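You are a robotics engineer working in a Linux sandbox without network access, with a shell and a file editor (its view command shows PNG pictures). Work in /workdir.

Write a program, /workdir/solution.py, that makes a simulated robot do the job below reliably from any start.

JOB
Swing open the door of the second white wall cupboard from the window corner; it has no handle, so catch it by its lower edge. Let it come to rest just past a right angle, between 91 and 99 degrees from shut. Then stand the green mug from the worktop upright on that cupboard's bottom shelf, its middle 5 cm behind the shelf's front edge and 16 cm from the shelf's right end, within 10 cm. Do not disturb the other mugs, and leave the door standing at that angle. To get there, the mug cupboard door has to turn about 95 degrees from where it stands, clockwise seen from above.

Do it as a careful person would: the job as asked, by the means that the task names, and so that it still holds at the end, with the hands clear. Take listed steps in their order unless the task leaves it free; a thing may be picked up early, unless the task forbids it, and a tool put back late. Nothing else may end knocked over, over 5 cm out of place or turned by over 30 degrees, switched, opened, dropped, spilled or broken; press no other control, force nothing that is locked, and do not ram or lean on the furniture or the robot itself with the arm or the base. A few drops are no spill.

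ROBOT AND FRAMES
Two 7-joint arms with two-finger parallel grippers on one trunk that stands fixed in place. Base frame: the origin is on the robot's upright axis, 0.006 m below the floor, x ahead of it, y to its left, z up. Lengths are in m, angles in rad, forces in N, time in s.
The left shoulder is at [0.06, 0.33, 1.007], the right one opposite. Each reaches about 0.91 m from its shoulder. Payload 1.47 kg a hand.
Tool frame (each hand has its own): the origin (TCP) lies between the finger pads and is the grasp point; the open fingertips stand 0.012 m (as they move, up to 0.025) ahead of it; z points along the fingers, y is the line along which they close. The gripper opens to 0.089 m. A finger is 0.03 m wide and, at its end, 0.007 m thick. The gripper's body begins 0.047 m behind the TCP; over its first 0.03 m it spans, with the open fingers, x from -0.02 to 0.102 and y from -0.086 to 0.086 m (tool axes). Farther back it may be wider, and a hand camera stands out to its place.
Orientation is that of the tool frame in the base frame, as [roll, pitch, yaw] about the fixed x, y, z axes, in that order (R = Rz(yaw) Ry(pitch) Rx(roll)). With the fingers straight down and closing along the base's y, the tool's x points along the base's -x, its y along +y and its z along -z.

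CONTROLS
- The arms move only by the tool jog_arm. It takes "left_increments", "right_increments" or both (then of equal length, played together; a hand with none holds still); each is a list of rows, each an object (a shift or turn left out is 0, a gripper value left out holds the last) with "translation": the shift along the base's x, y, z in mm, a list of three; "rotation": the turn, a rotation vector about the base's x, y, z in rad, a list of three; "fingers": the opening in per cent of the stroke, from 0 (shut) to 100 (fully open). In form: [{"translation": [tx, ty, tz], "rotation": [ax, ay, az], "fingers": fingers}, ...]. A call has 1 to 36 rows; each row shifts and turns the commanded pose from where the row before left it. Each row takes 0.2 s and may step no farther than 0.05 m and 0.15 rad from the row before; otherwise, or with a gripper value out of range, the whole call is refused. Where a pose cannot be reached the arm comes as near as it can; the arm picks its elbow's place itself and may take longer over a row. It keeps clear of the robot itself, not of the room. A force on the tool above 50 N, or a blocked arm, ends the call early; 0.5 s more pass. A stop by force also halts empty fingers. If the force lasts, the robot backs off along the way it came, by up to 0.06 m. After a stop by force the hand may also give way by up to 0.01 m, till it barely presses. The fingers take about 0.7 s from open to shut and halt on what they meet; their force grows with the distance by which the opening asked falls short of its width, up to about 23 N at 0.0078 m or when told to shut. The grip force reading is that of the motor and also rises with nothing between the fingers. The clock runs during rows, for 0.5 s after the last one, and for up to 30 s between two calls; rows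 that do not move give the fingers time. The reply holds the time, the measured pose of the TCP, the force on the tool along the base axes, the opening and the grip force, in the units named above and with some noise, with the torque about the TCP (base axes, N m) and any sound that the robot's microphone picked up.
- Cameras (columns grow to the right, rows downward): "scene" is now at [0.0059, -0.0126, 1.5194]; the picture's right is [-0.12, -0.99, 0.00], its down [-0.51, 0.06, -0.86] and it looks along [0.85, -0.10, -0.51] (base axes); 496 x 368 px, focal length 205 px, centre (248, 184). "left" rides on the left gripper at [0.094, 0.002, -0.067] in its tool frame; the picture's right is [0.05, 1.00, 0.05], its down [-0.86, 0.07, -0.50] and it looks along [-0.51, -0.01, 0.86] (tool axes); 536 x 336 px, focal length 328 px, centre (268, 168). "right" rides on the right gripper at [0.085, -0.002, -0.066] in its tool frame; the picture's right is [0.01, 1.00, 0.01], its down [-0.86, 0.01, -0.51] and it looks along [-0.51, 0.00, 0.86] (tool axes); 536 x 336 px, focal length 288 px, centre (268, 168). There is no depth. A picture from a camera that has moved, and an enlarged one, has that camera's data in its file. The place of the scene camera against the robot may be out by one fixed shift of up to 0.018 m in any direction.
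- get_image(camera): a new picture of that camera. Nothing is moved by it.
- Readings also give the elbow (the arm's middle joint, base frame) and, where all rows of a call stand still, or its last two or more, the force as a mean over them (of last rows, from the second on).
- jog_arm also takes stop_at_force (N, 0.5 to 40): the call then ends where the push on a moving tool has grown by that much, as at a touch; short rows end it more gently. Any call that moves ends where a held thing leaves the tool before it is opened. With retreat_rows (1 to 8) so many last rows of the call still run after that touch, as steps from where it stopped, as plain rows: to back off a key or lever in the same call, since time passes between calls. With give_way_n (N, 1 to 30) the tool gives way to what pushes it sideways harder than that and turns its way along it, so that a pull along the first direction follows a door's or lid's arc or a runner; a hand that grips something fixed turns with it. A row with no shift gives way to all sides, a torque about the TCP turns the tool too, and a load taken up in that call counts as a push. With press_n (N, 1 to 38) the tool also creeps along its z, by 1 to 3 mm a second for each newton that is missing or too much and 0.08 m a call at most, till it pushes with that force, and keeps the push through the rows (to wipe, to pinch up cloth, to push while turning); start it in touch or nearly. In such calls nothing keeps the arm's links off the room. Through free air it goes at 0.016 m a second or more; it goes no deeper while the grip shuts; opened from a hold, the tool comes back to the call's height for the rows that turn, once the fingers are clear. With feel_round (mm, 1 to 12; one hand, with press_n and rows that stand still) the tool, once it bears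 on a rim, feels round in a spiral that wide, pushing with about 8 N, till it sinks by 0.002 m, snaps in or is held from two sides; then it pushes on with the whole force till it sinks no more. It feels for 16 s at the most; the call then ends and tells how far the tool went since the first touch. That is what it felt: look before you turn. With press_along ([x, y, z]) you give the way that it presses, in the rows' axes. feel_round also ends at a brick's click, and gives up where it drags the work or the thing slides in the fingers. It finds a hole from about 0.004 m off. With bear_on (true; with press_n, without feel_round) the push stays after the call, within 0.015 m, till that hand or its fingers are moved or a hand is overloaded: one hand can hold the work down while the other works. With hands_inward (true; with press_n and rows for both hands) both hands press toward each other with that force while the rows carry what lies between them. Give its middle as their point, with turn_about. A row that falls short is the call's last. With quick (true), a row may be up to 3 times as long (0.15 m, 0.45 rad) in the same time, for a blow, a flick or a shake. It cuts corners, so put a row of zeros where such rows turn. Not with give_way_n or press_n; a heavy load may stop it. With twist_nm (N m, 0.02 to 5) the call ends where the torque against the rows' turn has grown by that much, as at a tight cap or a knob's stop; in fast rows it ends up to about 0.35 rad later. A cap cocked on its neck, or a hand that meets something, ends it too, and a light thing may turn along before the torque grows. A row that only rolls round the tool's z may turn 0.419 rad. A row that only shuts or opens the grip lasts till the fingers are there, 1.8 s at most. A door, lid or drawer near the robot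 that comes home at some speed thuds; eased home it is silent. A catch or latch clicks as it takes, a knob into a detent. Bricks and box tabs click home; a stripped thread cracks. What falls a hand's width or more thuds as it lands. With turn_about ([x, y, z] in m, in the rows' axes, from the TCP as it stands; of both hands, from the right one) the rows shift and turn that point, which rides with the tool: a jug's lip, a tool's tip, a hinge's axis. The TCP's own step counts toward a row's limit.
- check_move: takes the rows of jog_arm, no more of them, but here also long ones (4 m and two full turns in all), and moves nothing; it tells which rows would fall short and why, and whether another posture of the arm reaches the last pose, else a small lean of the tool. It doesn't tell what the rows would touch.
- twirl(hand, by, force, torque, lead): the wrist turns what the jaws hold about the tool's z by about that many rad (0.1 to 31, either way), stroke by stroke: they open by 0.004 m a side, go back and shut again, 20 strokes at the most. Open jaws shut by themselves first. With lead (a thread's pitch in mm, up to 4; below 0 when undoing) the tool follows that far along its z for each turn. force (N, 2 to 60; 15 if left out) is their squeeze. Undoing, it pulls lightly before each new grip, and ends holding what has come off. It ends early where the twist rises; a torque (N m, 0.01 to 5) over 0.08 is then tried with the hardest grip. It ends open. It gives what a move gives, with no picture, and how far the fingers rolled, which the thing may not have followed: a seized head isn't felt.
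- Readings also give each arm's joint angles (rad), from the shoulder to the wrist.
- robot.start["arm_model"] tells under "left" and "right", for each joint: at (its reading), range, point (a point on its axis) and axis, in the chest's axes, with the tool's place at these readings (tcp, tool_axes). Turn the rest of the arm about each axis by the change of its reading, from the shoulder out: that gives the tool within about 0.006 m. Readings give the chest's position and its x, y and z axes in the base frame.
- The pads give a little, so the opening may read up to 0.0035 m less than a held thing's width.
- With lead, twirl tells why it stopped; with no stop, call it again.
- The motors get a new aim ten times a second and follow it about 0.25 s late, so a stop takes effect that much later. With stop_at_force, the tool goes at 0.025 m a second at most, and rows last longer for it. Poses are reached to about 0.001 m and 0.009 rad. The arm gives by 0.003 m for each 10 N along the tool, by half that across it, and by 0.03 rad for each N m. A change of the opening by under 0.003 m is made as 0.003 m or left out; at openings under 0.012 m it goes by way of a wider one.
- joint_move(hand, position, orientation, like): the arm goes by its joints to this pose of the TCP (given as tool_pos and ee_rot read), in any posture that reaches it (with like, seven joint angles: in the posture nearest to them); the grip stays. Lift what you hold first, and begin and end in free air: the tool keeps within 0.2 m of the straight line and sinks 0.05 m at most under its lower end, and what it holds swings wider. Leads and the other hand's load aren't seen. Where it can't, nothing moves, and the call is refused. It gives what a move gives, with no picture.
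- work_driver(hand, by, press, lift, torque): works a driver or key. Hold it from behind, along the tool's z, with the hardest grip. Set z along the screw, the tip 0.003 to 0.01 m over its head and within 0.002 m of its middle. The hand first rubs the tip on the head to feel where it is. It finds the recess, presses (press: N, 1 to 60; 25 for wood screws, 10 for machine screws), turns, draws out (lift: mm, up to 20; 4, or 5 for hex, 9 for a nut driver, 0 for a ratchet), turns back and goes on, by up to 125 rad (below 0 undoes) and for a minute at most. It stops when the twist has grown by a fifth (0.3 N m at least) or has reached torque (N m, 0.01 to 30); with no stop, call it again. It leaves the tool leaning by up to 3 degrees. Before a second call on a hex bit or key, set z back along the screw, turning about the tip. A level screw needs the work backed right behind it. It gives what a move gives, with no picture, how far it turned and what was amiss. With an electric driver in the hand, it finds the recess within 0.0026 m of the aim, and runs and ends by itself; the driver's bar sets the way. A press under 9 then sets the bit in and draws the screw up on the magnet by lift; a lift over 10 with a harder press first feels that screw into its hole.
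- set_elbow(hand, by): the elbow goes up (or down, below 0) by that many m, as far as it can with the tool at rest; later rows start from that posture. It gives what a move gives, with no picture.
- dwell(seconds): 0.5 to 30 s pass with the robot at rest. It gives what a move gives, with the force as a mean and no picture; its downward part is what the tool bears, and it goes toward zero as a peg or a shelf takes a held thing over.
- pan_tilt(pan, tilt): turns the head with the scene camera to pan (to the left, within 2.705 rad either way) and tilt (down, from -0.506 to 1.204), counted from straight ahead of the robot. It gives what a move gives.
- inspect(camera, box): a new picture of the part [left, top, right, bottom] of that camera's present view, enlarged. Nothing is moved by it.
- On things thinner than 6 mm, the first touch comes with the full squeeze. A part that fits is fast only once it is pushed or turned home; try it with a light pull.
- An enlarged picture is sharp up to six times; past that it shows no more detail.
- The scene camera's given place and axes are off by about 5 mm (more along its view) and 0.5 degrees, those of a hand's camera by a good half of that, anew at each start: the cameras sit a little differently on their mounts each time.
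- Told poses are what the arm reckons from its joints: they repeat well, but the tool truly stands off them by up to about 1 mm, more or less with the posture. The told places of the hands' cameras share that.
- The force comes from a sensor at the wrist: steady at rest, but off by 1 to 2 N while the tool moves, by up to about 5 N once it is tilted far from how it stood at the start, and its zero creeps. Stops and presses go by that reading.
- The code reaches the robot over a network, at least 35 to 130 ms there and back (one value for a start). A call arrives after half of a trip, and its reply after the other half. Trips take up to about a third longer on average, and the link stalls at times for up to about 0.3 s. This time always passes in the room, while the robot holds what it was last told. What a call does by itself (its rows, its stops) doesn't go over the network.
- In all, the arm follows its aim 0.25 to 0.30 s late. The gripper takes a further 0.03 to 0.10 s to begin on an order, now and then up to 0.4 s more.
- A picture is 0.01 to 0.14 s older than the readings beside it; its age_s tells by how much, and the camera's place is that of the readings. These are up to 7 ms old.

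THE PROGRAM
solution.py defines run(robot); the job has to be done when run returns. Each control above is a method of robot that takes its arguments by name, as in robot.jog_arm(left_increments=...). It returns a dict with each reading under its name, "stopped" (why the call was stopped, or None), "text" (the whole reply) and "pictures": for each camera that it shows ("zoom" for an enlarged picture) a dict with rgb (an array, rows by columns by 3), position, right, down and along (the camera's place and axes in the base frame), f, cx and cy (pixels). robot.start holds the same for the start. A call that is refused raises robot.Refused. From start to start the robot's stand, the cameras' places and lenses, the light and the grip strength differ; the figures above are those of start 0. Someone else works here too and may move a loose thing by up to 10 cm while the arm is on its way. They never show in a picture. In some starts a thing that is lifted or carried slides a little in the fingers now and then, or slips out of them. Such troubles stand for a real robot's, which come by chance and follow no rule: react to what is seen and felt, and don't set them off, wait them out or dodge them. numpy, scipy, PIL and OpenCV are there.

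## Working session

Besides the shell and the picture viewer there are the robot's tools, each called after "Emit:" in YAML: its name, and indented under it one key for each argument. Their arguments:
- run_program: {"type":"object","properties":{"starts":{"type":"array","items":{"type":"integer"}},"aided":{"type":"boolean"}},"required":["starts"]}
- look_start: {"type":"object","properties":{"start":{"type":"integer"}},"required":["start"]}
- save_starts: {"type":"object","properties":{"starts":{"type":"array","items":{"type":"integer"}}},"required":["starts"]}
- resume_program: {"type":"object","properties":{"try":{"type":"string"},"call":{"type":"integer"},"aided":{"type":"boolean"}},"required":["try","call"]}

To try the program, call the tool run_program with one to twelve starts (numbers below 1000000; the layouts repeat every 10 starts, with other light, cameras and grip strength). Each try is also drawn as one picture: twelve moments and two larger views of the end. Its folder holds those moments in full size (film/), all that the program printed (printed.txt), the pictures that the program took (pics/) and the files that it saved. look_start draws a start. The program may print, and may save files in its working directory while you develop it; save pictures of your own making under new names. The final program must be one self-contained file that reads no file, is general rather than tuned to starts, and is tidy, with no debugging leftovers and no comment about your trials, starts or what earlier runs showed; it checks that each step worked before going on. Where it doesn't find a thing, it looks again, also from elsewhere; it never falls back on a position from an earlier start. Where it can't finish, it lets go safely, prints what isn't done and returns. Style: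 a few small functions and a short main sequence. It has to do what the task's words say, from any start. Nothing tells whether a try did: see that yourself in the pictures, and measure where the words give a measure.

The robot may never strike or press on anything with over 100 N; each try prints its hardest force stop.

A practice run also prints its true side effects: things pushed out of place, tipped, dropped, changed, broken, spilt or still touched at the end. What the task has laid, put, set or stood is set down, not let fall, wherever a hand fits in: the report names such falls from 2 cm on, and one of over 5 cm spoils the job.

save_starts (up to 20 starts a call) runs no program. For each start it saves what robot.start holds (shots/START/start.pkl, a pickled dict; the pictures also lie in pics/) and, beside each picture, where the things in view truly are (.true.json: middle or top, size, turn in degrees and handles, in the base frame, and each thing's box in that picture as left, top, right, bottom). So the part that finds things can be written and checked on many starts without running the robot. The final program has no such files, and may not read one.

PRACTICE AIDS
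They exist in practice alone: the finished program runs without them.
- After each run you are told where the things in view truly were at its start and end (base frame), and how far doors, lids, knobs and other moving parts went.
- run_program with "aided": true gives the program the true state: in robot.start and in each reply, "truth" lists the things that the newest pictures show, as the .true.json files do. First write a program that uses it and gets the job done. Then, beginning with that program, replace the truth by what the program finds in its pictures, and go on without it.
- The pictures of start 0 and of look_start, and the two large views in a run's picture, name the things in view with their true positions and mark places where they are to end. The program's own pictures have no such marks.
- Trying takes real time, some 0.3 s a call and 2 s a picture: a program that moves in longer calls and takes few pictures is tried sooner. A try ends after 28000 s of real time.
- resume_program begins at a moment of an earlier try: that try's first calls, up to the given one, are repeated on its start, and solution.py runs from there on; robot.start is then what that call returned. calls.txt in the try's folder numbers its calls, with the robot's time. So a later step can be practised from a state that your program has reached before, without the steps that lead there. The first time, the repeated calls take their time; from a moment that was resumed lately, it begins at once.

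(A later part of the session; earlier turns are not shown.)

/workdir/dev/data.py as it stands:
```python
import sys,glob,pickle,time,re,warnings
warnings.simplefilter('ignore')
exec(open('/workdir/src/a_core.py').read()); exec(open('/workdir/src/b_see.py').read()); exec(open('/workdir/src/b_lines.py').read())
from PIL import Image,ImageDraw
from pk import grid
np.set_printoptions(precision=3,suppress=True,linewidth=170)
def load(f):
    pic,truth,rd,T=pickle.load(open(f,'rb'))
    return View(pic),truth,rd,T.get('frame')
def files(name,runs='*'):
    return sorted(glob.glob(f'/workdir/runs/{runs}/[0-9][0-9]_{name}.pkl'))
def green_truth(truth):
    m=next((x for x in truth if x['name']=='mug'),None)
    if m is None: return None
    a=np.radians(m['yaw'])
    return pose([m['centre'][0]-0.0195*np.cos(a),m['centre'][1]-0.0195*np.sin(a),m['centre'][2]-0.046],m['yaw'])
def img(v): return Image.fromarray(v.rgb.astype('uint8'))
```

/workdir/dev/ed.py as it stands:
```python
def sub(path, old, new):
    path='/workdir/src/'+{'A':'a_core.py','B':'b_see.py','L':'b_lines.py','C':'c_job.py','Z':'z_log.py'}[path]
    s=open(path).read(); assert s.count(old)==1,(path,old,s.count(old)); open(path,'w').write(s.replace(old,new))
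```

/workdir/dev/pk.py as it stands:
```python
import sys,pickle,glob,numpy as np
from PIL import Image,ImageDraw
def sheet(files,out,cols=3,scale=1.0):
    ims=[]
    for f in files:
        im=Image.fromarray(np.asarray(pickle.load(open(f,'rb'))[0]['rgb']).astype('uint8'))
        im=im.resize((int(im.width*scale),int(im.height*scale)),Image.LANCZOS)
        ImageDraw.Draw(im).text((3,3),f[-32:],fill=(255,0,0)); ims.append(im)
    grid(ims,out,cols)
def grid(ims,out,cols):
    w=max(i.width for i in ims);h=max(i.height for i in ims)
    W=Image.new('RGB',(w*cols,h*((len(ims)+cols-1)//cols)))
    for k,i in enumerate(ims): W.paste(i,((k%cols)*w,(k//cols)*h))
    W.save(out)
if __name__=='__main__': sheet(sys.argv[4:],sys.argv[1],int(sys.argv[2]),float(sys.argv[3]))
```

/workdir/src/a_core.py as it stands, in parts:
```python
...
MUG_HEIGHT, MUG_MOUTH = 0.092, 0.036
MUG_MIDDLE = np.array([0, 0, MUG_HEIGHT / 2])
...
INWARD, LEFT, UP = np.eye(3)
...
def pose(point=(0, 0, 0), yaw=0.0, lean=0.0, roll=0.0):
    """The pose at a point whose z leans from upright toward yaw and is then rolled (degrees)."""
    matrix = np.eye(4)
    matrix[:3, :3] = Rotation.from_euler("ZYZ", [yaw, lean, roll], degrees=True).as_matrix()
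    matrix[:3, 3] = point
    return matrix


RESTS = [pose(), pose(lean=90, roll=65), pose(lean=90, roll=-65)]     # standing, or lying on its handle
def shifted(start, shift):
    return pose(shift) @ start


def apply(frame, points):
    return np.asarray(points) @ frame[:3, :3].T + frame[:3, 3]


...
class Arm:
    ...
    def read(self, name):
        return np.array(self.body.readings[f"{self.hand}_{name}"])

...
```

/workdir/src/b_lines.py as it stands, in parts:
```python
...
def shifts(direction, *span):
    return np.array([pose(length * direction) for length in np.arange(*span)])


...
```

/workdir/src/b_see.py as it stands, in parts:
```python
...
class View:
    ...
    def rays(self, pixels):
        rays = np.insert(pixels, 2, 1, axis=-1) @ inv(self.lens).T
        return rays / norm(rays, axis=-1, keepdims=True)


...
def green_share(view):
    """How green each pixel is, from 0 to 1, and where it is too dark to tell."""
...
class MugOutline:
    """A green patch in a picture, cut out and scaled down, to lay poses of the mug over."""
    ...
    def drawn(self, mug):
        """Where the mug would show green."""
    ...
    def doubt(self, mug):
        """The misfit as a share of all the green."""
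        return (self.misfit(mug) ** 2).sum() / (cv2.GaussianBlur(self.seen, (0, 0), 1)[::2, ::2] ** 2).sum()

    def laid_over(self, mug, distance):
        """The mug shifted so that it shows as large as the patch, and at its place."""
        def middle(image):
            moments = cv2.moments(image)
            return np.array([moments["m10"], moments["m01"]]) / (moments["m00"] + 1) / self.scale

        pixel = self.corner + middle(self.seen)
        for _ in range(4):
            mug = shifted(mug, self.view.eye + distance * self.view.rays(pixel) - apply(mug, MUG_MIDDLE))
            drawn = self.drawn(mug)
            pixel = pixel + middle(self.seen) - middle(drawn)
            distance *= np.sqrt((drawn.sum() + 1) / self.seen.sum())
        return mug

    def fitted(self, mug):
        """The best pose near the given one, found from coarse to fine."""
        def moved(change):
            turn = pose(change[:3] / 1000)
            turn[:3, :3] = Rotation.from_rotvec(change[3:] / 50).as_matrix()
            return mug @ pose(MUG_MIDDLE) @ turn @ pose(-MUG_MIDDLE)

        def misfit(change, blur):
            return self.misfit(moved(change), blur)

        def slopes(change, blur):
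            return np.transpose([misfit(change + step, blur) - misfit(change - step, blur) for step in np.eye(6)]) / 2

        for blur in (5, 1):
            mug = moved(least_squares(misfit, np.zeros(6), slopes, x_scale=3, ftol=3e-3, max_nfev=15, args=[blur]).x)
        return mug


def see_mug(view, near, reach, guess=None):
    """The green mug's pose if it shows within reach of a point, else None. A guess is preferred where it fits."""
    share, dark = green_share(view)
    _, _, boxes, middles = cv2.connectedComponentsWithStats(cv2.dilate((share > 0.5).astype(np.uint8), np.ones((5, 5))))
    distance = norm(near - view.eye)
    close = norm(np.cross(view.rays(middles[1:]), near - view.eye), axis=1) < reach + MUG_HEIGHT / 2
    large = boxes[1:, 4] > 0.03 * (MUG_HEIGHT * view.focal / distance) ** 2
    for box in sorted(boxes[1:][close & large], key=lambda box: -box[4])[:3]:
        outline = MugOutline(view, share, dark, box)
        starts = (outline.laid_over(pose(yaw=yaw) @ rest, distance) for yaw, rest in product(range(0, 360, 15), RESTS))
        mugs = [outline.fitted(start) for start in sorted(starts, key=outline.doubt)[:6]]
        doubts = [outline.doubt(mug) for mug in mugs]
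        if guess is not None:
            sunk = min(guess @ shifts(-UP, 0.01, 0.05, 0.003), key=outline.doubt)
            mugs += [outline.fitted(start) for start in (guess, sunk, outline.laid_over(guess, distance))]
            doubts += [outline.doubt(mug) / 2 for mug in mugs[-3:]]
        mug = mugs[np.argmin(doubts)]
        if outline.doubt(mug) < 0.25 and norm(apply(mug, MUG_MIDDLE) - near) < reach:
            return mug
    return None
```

```bash
cd /workdir; for s in 80 69; do echo == $s; grep -v "  rest" runs/036_start$s/log.txt | tail -n +11 | sed 's/stopped in //; s/; the commanded.*\[/ [/; s/(right hand)//' | cut -c1-130; done; grep -c "None" runs/036*/log.txt;  grep "STOP\|SHORT" runs/036_start{10,13,25,68}/log.txt | sed 's/; the commanded.*\[/ [/' | cut -c1-130
```

```text
== 80
  65.0 plan ('right', 1.2, 5)
  75.3 see_mug ('pic 4', '[-0.119 -0.555 -0.429] x[ 1.    0.03 -0.02] z[0.02 0.01 1.  ]')
  75.3 plan ('right', 15.9, 22)
  91.6 see_mug ('pic 5', None)
  93.1 close_in False
  93.1 plan ('right', 1.8, 1)
 102.5 see_mug ('pic 6', None)
 102.5 plan ('right', 0.8, 1)
 111.9 see_mug ('pic 7', '[-0.212 -0.514 -0.43 ] x[ 0.99  0.11 -0.02] z[0.02 0.01 1.  ]')
 111.9 plan ('right', 8.7, 58)
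 125.4 see_mug ('pic 8', '[-0.213 -0.518 -0.426] x[ 0.99  0.11 -0.01] z[ 0.01 -0.    1.  ]')
 128.9 see_mug ('pic 9', '[-0.212 -0.518 -0.426] x[ 0.97 -0.23 -0.01] z[ 0. -0.  1.]')
 130.8 close_in False
 130.8 plan ('right', 8.4, 76)
 141.8 see_mug ('pic 10', '[-0.212 -0.518 -0.426] x[ 0.99 -0.12 -0.01] z[ 0.01 -0.    1.  ]')
 145.3 see_mug ('pic 11', '[-0.212 -0.519 -0.426] x[ 0.99 -0.14 -0.01] z[ 0. -0.  1.]')
 149.0 see_mug ('pic 12', '[-0.211 -0.518 -0.426] x[1.   0.01 0.01] z[-0.01 -0.01  1.  ]')
 149.0 close_in True
 151.2 take_mug ('hold', array([ 0.94,  0.34, -0.09]), 'width', 0.0785, 'in', '[ 0.076 -0.379  0.083] x[0.08 0.04 1.  ] z[ 0.88  0
 152.2 see_mug ('pic 13', '[-0.213 -0.519 -0.386] x[ 1.   -0.05 -0.02] z[0.02 0.01 1.  ]')
 153.8 see_mug ('pic 14', '[-0.211 -0.518 -0.385] x[1.   0.01 0.  ] z[-0.  0.  1.]')
 155.5 see_mug ('pic 15', '[-0.213 -0.519 -0.387] x[ 0.99 -0.13 -0.01] z[0.01 0.01 1.  ]')
 157.8 see_mug ('pic 16', '[-0.195 -0.501 -0.298] x[ 1.    0.1  -0.01] z[ 0.01 -0.    1.  ]')
 165.2 STOP row 21 : the force on the tool changed by as much as was asked [ 0.   1.  -0.5]
 165.2 touch True [ 0.001 -0.     0.003]
 168.4 let_go [-0.306 -0.495 -0.3  ] x[ 0.08 -0.03  1.  ] z[ 0.97 -0.24 -0.08]
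 168.4 carry [-0.306 -0.495 -0.3  ] x[ 0.08 -0.03  1.  ] z[ 0.97 -0.24 -0.08]
 168.4 see_mug ('pic 17', None)
 169.3 plan ('right', 0.5, 0)
 178.2 see_mug ('pic 18', '[-0.211 -0.517 -0.426] x[ 0.97 -0.23 -0.03] z[ 0.02 -0.01  1.  ]')
 178.2 plan ('right', 8.1, 58)
 189.8 see_mug ('pic 19', '[-0.211 -0.516 -0.426] x[ 0.98 -0.21 -0.01] z[ 0.01 -0.    1.  ]')
 193.4 see_mug ('pic 20', '[-0.211 -0.516 -0.426] x[ 0.95 -0.3  -0.  ] z[ 0.   -0.01  1.  ]')
 197.1 see_mug ('pic 21', '[-0.213 -0.517 -0.426] x[ 1.   -0.08 -0.03] z[ 0.03 -0.    1.  ]')
 197.1 close_in True
 199.5 take_mug ('hold', array([ 1.  , -0.  , -0.09]), 'width', 0.078, 'in', '[ 0.076 -0.379  0.083] x[0.08 0.04 1.  ] z[ 0.88  0.
 200.8 see_mug ('pic 22', '[-0.221 -0.512 -0.425] x[ 0.95 -0.3  -0.02] z[ 0.01 -0.02  1.  ]')
 202.6 STOP row 3 : the force on the tool changed by as much as was asked [-0.3  1.2  0.9]
 202.6 touch True [-0.004  0.008 -0.   ]
 205.8 let_go [-0.305 -0.487 -0.261] x[ 0.08 -0.03  1.  ] z[ 0.95 -0.3  -0.09]
 205.8 carry [-0.305 -0.487 -0.261] x[ 0.08 -0.03  1.  ] z[ 0.95 -0.3  -0.09]
 205.8 see_mug ('pic 23', None)
 206.7 plan ('right', 0.1, 0)
 215.5 see_mug ('pic 24', '[-0.221 -0.513 -0.426] x[ 0.96 -0.29 -0.03] z[ 0.02 -0.01  1.  ]')
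 215.5 plan ('right', 7.5, 58)
 227.2 see_mug ('pic 25', '[-0.22  -0.513 -0.426] x[ 0.95 -0.33 -0.01] z[ 0.01 -0.01  1.  ]')
 230.9 see_mug ('pic 26', '[-0.22  -0.513 -0.426] x[ 0.96 -0.28 -0.  ] z[ 0.   -0.01  1.  ]')
 234.7 see_mug ('pic 27', '[-0.219 -0.513 -0.426] x[ 0.96 -0.27 -0.  ] z[-0. -0.  1.]')
 234.7 close_in True
 237.1 take_mug ('hold', array([ 1.  , -0.  , -0.09]), 'width', 0.0772, 'in', '[ 0.076 -0.379  0.083] x[0.08 0.04 1.  ] z[ 0.88  0
 238.3 see_mug ('pic 28', '[-0.221 -0.514 -0.386] x[ 0.95 -0.3  -0.01] z[0.02 0.01 1.  ]')
 239.8 see_mug ('pic 29', '[-0.22  -0.514 -0.386] x[ 0.98 -0.18 -0.  ] z[ 0. -0.  1.]')
 241.5 see_mug ('pic 30', '[-0.219 -0.512 -0.385] x[ 0.92 -0.4   0.  ] z[-0.01 -0.01  1.  ]')
 243.8 see_mug ('pic 31', '[-0.202 -0.496 -0.298] x[ 0.98 -0.22 -0.01] z[ 0.01 -0.01  1.  ]')
 246.2 see_mug ('pic 32', '[-0.18  -0.478 -0.212] x[0.49 0.87 0.01] z[ 0.   -0.02  1.  ]')
 256.6 STOP row 20 : the force on the tool changed by as much as was asked [ 0.2  1.3 -0.6]
 256.6 touch True [-0.001  0.001  0.004]
 259.8 let_go [-0.259 -0.422 -0.3  ] x[ 0.01 -0.08  1.  ] z[ 0.37 -0.93 -0.08]
 259.8 carry [-0.259 -0.422 -0.3  ] x[ 0.01 -0.08  1.  ] z[ 0.37 -0.93 -0.08]
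 259.8 see_mug ('pic 33', None)
 260.7 plan ('right', 1.0, 0)
 269.9 see_mug ('pic 34', '[-0.223 -0.514 -0.427] x[ 0.41 -0.91 -0.02] z[ 0.02 -0.01  1.  ]')
 269.9 plan ('right', 7.8, 112)
 281.7 see_mug ('pic 35', '[-0.223 -0.514 -0.426] x[ 0.43 -0.9  -0.01] z[ 0.01 -0.01  1.  ]')
 285.3 see_mug ('pic 36', '[-0.223 -0.514 -0.426] x[ 0.44 -0.9  -0.01] z[ 0.   -0.01  1.  ]')
 289.0 see_mug ('pic 37', '[-0.226 -0.515 -0.425] x[ 0.43 -0.9  -0.01] z[0.03 0.01 1.  ]')
 289.0 close_in True
 291.5 take_mug ('hold', array([ 0.57,  0.82, -0.09]), 'width', 0.0785, 'in', '[ 0.076 -0.379  0.083] x[0.08 0.04 1.  ] z[ 0.88  0
 292.7 see_mug ('pic 38', '[-0.222 -0.515 -0.387] x[ 0.43 -0.9  -0.  ] z[0.01 0.   1.  ]')
 294.2 see_mug ('pic 39', '[-0.224 -0.513 -0.384] x[ 0.44 -0.9  -0.01] z[ 0.   -0.01  1.  ]')
 295.7 see_mug ('pic 40', '[-0.223 -0.514 -0.385] x[ 0.43 -0.9  -0.01] z[ 0.01 -0.01  1.  ]')
 298.0 see_mug ('pic 41', '[-0.203 -0.495 -0.298] x[ 0.54 -0.84 -0.02] z[ 0.   -0.02  1.  ]')
 300.2 see_mug ('pic 42', '[-0.184 -0.478 -0.211] x[ 0.66 -0.75 -0.02] z[ 0.01 -0.01  1.  ]')
 302.3 see_mug ('pic 43', '[-0.162 -0.46  -0.125] x[ 0.78 -0.62 -0.  ] z[-0.02 -0.03  1.  ]')
 304.3 see_mug ('pic 44', '[-0.141 -0.443 -0.039] x[ 0.82 -0.57 -0.  ] z[-0. -0.  1.]')
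 306.5 see_mug ('pic 45', '[-0.122 -0.425  0.043] x[ 0.9  -0.44  0.01] z[-0.02 -0.01  1.  ]')
 311.6 see_mug ('pic 46', '[-0.023 -0.403  0.043] x[ 0.89 -0.45 -0.  ] z[0. 0. 1.]')
 316.9 see_mug ('pic 47', '[ 0.077 -0.378  0.047] x[ 0.89 -0.45  0.  ] z[0.   0.01 1.  ]')
 321.1 STOP row 16 : the force on the tool changed by as much as was asked [-1.2  1.4 -1.1]
 321.1 touch True [-0.     0.001  0.005]
 325.3 let_go [-0.14  -0.416  0.159] x[0.09 0.04 0.99] z[ 0.91  0.39 -0.1 ]
 325.3 carry [-0.14  -0.416  0.159] x[0.09 0.04 0.99] z[ 0.91  0.39 -0.1 ]
 325.3 see_mug ('pic 48', '[ 0.077 -0.377  0.017] x[ 0.9  -0.44 -0.  ] z[0. 0. 1.]')
 326.8 see_door 93.5
== 69
  68.5 plan ('right', 1.3, 1)
  82.9 see_mug ('pic 4', '[-0.12  -0.557 -0.427] x[ 1.   -0.02 -0.03] z[ 0.03 -0.    1.  ]')
  82.9 plan ('right', 3.4, 12)
  95.4 see_mug ('pic 5', '[-0.12  -0.557 -0.425] x[ 1.   -0.   -0.01] z[0.01 0.01 1.  ]')
  99.5 STOP row 6 : the force on the tool changed by as much as was asked [0.2 3.2 1.5]
  99.5 see_mug ('pic 6', None)
 101.7 close_in False
 101.7 plan ('right', 0.6, 1)
 111.0 see_mug ('pic 7', '[-0.125 -0.465 -0.426] x[ 1.   -0.01 -0.02] z[0.02 0.   1.  ]')
 111.0 plan ('right', 3.2, 30)
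 123.3 see_mug ('pic 8', '[-0.124 -0.466 -0.425] x[ 1.   -0.03 -0.  ] z[0.   0.01 1.  ]')
 127.0 see_mug ('pic 9', '[-0.124 -0.464 -0.423] x[ 1.   -0.03 -0.  ] z[ 0. -0.  1.]')
 130.9 see_mug ('pic 10', '[-0.125 -0.463 -0.422] x[ 1.   -0.04 -0.01] z[ 0.01 -0.02  1.  ]')
 130.9 close_in True
 133.1 take_mug ('hold', array([ 0.71, -0.6 , -0.37]), 'width', 0.0789, 'in', '[ 0.076 -0.378  0.084] x[0.37 0.   0.93] z[ 0.93  0
 134.3 see_mug ('pic 11', '[-0.125 -0.463 -0.382] x[ 1.   -0.04 -0.02] z[ 0.02 -0.02  1.  ]')
 135.8 see_mug ('pic 12', '[-0.131 -0.464 -0.382] x[ 1.   -0.04  0.  ] z[-0. -0.  1.]')
 137.3 see_mug ('pic 13', '[-0.139 -0.465 -0.383] x[ 1.   -0.03 -0.  ] z[ 0. -0.  1.]')
 139.5 see_mug ('pic 14', '[-0.135 -0.447 -0.297] x[0.99 0.12 0.  ] z[-0.  0.  1.]')
 141.8 see_mug ('pic 15', '[-0.132 -0.429 -0.211] x[ 0.97  0.26 -0.  ] z[0. 0. 1.]')
 144.1 see_mug ('pic 16', '[-0.131 -0.411 -0.126] x[ 0.89  0.45 -0.01] z[ 0.02 -0.02  1.  ]')
 146.4 see_mug ('pic 17', '[-0.127 -0.395 -0.039] x[ 0.82  0.57 -0.01] z[ 0.01 -0.01  1.  ]')
 148.7 see_mug ('pic 18', '[-0.121 -0.377  0.047] x[0.76 0.65 0.01] z[-0.01  0.    1.  ]')
 154.0 see_mug ('pic 19', '[-0.023 -0.381  0.049] x[ 0.77  0.64 -0.02] z[0.01 0.02 1.  ]')
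 159.4 see_mug ('pic 20', '[ 0.078 -0.378  0.048] x[ 0.78  0.63 -0.  ] z[-0.    0.01  1.  ]')
 164.1 STOP row 17 : the force on the tool changed by as much as was asked [ 1.1  3.  -1. ]
 164.1 touch True [0.001 0.    0.004]
 168.4 let_go [-0.14  -0.369  0.168] x[ 0.32 -0.04  0.95] z[ 0.94 -0.1  -0.32]
 168.4 carry [-0.14  -0.369  0.168] x[ 0.32 -0.04  0.95] z[ 0.94 -0.1  -0.32]
 168.4 see_mug ('pic 21', '[ 0.078 -0.378  0.02 ] x[ 0.76  0.65 -0.01] z[0.01 0.01 1.  ]')
 170.1 see_door 94.75
runs/036_start10/log.txt:0
runs/036_start13/log.txt:0
runs/036_start25/log.txt:0
runs/036_start68/log.txt:0
runs/036_start69/log.txt:1
runs/036_start80/log.txt:5
runs/036_start10/log.txt:  41.2 STOP stopped in row 34 (right hand): the force on the tool changed by as much as was asked [-3.  -
runs/036_start10/log.txt: 132.2 STOP stopped in row 18 (right hand): the force on the tool changed by as much as was asked [-0.5 -
runs/036_start13/log.txt:  40.6 STOP stopped in row 32 (right hand): the force on the tool changed by as much as was asked [-0.1  
runs/036_start13/log.txt: 127.8 STOP stopped in row 17 (right hand): the force on the tool changed by as much as was asked [-0.6  
runs/036_start25/log.txt:  41.6 STOP stopped in row 36 (right hand): the force on the tool changed by as much as was asked [ 0.3 -
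runs/036_start25/log.txt: 128.2 STOP stopped in row 15 (right hand): the force on the tool changed by as much as was asked [-0.3  
runs/036_start68/log.txt:  41.5 STOP stopped in row 34 (right hand): the force on the tool changed by as much as was asked [ 0.8 -
runs/036_start68/log.txt: 147.7 STOP stopped in row 15 (right hand): the force on the tool changed by as much as was asked [ 0.2 -
```

```bash
cd /workdir/dev; python3 pk.py /tmp/a.png 3 0.8 ../runs/036_start80/{05,06,07,09,32}_right.pkl ../runs/036_start69/06_right.pkl
```

```text
(no output)
```

View /tmp/a.png

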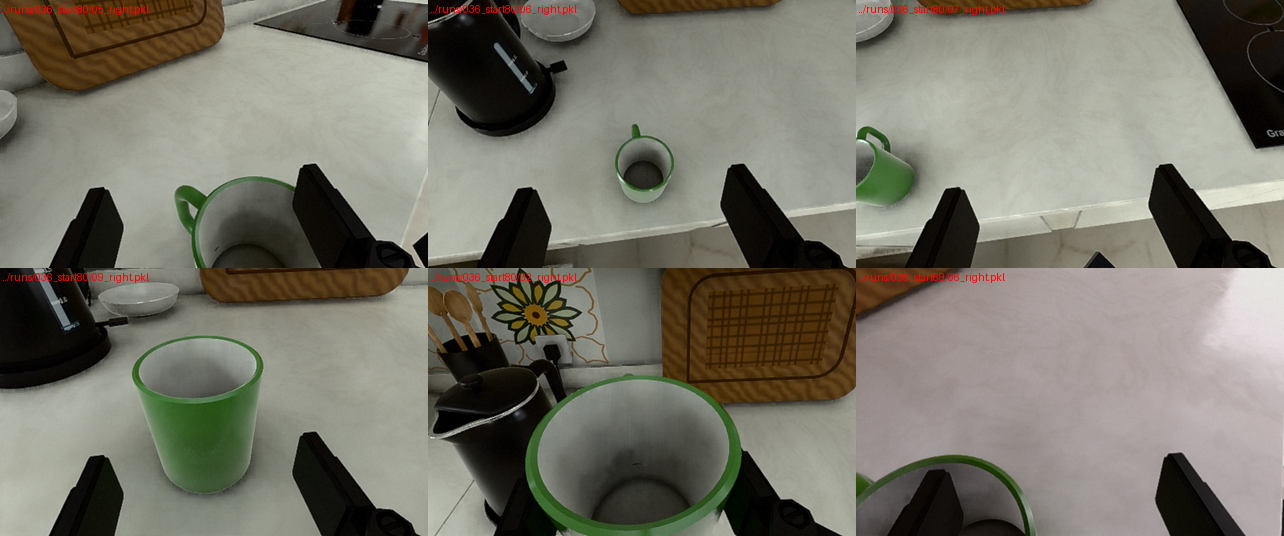

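```bash
cd /workdir/dev; python3 - <<'E'
from ed import sub
s=open('../src/b_see.py').read()
a=s.index("    def laid_over"); b=s.index("    def fitted")
s=s[:a]+'''    def laid_over(self, mug, distance):
        """The mug shifted so that it shows as large as the patch, and at its place."""
        aim = self.size / 2
        for _ in range(4):
            mug = shifted(mug, self.view.eye + distance * self.view.rays(self.corner + aim / self.scale) - apply(mug, MUG_MIDDLE))
            corner, size = np.reshape(cv2.boundingRect(np.uint8(self.drawn(mug) > 0.3)), (2, 2))
            aim = aim + (self.size - size) / 2 - corner
            distance *= (size.sum() + 1) / (self.size.sum() - 80 - 8 * self.scale)
        return mug

'''+s[b:]
a=s.index("def see_mug(")
s=s[:a].rstrip()+'''

    def best(self, distance, guess):
        """The pose that fits best. One near a guess is preferred, and a hidden handle stays as it was guessed."""
        starts = (self.laid_over(pose(yaw=yaw) @ rest, distance) for yaw, rest in product(range(0, 360, 15), RESTS))
        free = min(map(self.fitted, sorted(starts, key=self.doubt)[:6]), key=self.doubt)
        if guess is None:
            return free
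        sunk = min(guess @ shifts(-UP, 0.01, 0.05, 0.003), key=self.doubt)
        led = min(map(self.fitted, (guess, sunk, self.laid_over(guess, distance))), key=self.doubt)
        mug = led if self.doubt(led) < 2 * self.doubt(free) else free
        x, y, _, _ = inv(mug) @ guess[:, 0]
        unturned = mug @ pose(yaw=np.degrees(np.arctan2(y, x)))
        return unturned if self.doubt(unturned) < 1.2 * self.doubt(mug) else mug


def see_mug(view, near, reach, guess=None):
    """The green mug's pose if it shows within reach of a point, else None."""
    share, dark = green_share(view)
    _, _, boxes, middles = cv2.connectedComponentsWithStats(cv2.dilate(np.uint8(share > 0.5), np.ones((5, 5))))
    distance = norm(near - view.eye)
    close = norm(np.cross(view.rays(middles[1:]), near - view.eye), axis=1) < reach + MUG_HEIGHT / 2
    large = boxes[1:, 2:4].max(1) > 0.5 * MUG_HEIGHT * view.focal / (distance + reach / 2)
    for box in sorted(boxes[1:][close & large], key=lambda box: -box[4])[:3]:
        outline = MugOutline(view, share, dark, box)
        mug = outline.best(distance, guess)
        if outline.doubt(mug) < 0.25 and norm(apply(mug, MUG_MIDDLE) - near) < reach:
            return mug
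    return None
'''
open('../src/b_see.py','w').write(s)
E
cat > t_look.py <<'E'
import sys,os
os.environ['OMP_NUM_THREADS']='1';os.environ['OPENBLAS_NUM_THREADS']='1'
exec(open('data.py').read()); cv2.setNumThreads(1)
_b=MugOutline.best
def best(s,*a):
    m=_b(s,*a); best.d=s.doubt(m); return m
MugOutline.best=best
fs=sorted(glob.glob('../runs/01[78]*/04_right.pkl')+glob.glob('../runs/036*/04_right.pkl'))+['../runs/018_start68/%s_right.pkl'%n for n in ('09','19')]+['../runs/018_start80/09_right.pkl']+['../runs/036_start80/%02d_right.pkl'%n for n in (5,6,7,18,24,34)]+['../runs/018_start69/%02d_right.pkl'%n for n in (9,10,11,12)]+['../runs/036_start69/06_right.pkl']
for f in fs:
    v,_,rd,F=load(f); best.d=9; m=see_mug(v,apply(F,[-0.12,-0.5,-0.38]),0.3)
    L=None if m is None else inv(F)@m
    print(f[8:],'%.3f'%best.d,None if m is None else (L[:3,3],L[:3,0].round(2),L[:3,2].round(2)))
E
python3 t_look.py | sed 's/array//g' > /tmp/o0 & python3 t_mug2.py; wait; cat /tmp/o0
```

```text
hover        n23 miss0 med [-1.4 -0.6 -1.6  0.7  0.2 -1.1] sd [4.2 4.6 2.9 0.2 0.4 0.8] max [12. 19.  7.  1.  1.  3.] 0.5s
hover+glare  n23 miss0 med [-1.1 -0.5 -1.2  0.8  0.3 -1. ] sd [4.1 4.6 2.9 0.3 0.6 1.4] max [12. 19.  7.  1.  2.  4.] 0.5s
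near         n20 miss0 med [-0.3 -0.2 -1.6  0.2  0.1 -0.5] sd [3.4 1.9 3.1 0.4 0.5 3.2] max [ 6.  4.  7.  1.  1. 14.] 0.5s
near+glare   n20 miss0 med [-0.2 -0.1 -1.7  0.2  0.1 -0.7] sd [3.5 1.9 3.1 0.6 0.7 2.8] max [6. 4. 7. 2. 2. 9.] 0.5s
round        n17 miss0 med [-0.2  0.  -0.5  0.9 -0.1 -0.4] sd [3.  1.9 2.8 0.6 0.6 0.6] max [6. 4. 6. 2. 2. 2.] 0.5s
carry2       n14 miss0 med [ 0.3 -0.4 -1.7  1.2 -0.3 -1.4] sd [2.5 1.8 2.9 0.6 0.5 0.9] max [5. 4. 6. 3. 1. 2.] 0.5s
after        n16 miss2 med [ 0.7 -0.3 -1.1  0.1  0.1 -1.6] sd [2.7 2.3 2.7 0.3 0.4 3.8] max [ 5.  4.  6.  1.  1. 10.] 0.4s
68           n 5 miss0 med [-2.7 -0.5 -0.4 -1.1  0.2 -2.4] sd [0.2 0.3 0.2 0.2 0.1 4.1] max [ 3.  1.  1.  1.  0. 12.] 0.6s
017_start10/04_right.pkl 0.010 (([-0.125, -0.552, -0.425]), ([ 1.  ,  0.03, -0.02]), ([0.02, 0.01, 1.  ]))
017_start13/04_right.pkl 0.074 (([-0.125, -0.549, -0.425]), ([ 1.  , -0.01, -0.02]), ([ 0.02, -0.02,  1.  ]))
017_start25/04_right.pkl 0.017 (([-0.121, -0.554, -0.422]), ([ 1.  , -0.03, -0.02]), ([ 0.02, -0.02,  1.  ]))
017_start60/04_right.pkl 0.053 (([-0.115, -0.559, -0.427]), ([ 1.  ,  0.  , -0.01]), ([0.01, 0.  , 1.  ]))
017_start61/04_right.pkl 0.026 (([-0.121, -0.554, -0.425]), ([ 1.  , -0.02, -0.02]), ([ 0.02, -0.02,  1.  ]))
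017_start62/04_right.pkl 0.024 (([-0.123, -0.554, -0.421]), ([ 1.  , -0.01, -0.02]), ([ 0.02, -0.01,  1.  ]))
018_start10/04_right.pkl 0.042 (([-0.123, -0.552, -0.427]), ([ 1.  ,  0.02, -0.01]), ([0.01, 0.02, 1.  ]))
018_start13/04_right.pkl 0.077 (([-0.125, -0.549, -0.424]), ([ 1.  , -0.02, -0.01]), ([ 0.01, -0.02,  1.  ]))
018_start61/04_right.pkl 0.024 (([-0.122, -0.555, -0.426]), ([ 1.  , -0.01, -0.02]), ([ 0.02, -0.02,  1.  ]))
018_start63/04_right.pkl 0.036 (([-0.123, -0.557, -0.421]), ([ 1.  ,  0.01, -0.01]), ([0.01, 0.  , 1.  ]))
018_start64/04_right.pkl 0.508 None
018_start65/04_right.pkl 0.018 (([-0.121, -0.556, -0.421]), ([ 1.  , -0.02, -0.03]), ([ 0.03, -0.02,  1.  ]))
018_start66/04_right.pkl 0.029 (([-0.109, -0.565, -0.427]), ([1., 0., 0.]), ([-0.,  0.,  1.]))
018_start67/04_right.pkl 0.042 (([-0.115, -0.561, -0.44 ]), ([ 1.  ,  0.  , -0.02]), ([ 0.02, -0.02,  1.  ]))
018_start68/04_right.pkl 0.025 (([-0.119, -0.558, -0.422]), ([ 1.  , -0.  , -0.02]), ([ 0.02, -0.02,  1.  ]))
018_start69/04_right.pkl 0.019 (([-0.121, -0.557, -0.429]), ([ 1.  , -0.02, -0.03]), ([ 0.03, -0.02,  1.  ]))
018_start70/04_right.pkl 0.046 (([-0.113, -0.561, -0.423]), ([1., 0., 0.]), ([-0., -0.,  1.]))
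018_start80/04_right.pkl 0.077 (([-0.117, -0.554, -0.43 ]), ([ 1.  ,  0.01, -0.  ]), ([ 0.  , -0.01,  1.  ]))
036_start10/04_right.pkl 0.023 (([-0.126, -0.554, -0.426]), ([ 1.  ,  0.02, -0.02]), ([0.02, 0.02, 1.  ]))
036_start13/04_right.pkl 0.052 (([-0.125, -0.552, -0.425]), ([ 1.  ,  0.  , -0.02]), ([0.02, 0.01, 1.  ]))
036_start25/04_right.pkl 0.010 (([-0.121, -0.552, -0.421]), ([ 1.  , -0.02, -0.02]), ([ 0.02, -0.02,  1.  ]))
036_start68/04_right.pkl 0.011 (([-0.12 , -0.558, -0.421]), ([ 1.  , -0.01, -0.02]), ([ 0.02, -0.01,  1.  ]))
036_start69/04_right.pkl 0.012 (([-0.12 , -0.557, -0.427]), ([ 1.  , -0.02, -0.03]), ([ 0.03, -0.  ,  1.  ]))
036_start80/04_right.pkl 0.032 (([-0.119, -0.555, -0.429]), ([ 1.  ,  0.02, -0.02]), ([0.02, 0.  , 1.  ]))
018_start68/09_right.pkl 0.010 (([-0.1  , -0.6  , -0.382]), ([ 0.62,  0.59, -0.52]), ([ 0.67, -0.74, -0.04]))
018_start68/19_right.pkl 0.009 (([-0.097, -0.599, -0.389]), ([ 0.65,  0.58, -0.49]), ([ 0.66, -0.75, -0.03]))
018_start80/09_right.pkl 0.009 (([-0.067, -0.565, -0.391]), ([ 0.22,  0.81, -0.54]), ([ 0.97, -0.25,  0.01]))
036_start80/05_right.pkl 0.337 None
036_start80/06_right.pkl 0.111 (([-0.209, -0.519, -0.43 ]), ([1.  , 0.09, 0.01]), ([-0.01,  0.01,  1.  ]))
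036_start80/07_right.pkl 0.050 (([-0.237, -0.553, -0.363]), ([-0.53,  0.85, -0.09]), ([ 0.83,  0.49, -0.28]))
036_start80/18_right.pkl 0.011 (([-0.211, -0.517, -0.426]), ([ 0.97, -0.23, -0.03]), ([ 0.02, -0.01,  1.  ]))
036_start80/24_right.pkl 0.015 (([-0.221, -0.513, -0.426]), ([ 0.96, -0.29, -0.02]), ([ 0.02, -0.01,  1.  ]))
036_start80/34_right.pkl 0.022 (([-0.223, -0.514, -0.427]), ([ 0.41, -0.91, -0.02]), ([ 0.02, -0.01,  1.  ]))
018_start69/09_right.pkl 0.769 None
018_start69/10_right.pkl 9.000 None
018_start69/11_right.pkl 0.202 (([-0.051, -0.394, -0.467]), ([ 0.84,  0.17, -0.51]), ([-0.28,  0.95, -0.15]))
018_start69/12_right.pkl 0.303 None
036_start69/06_right.pkl 0.416 None
```

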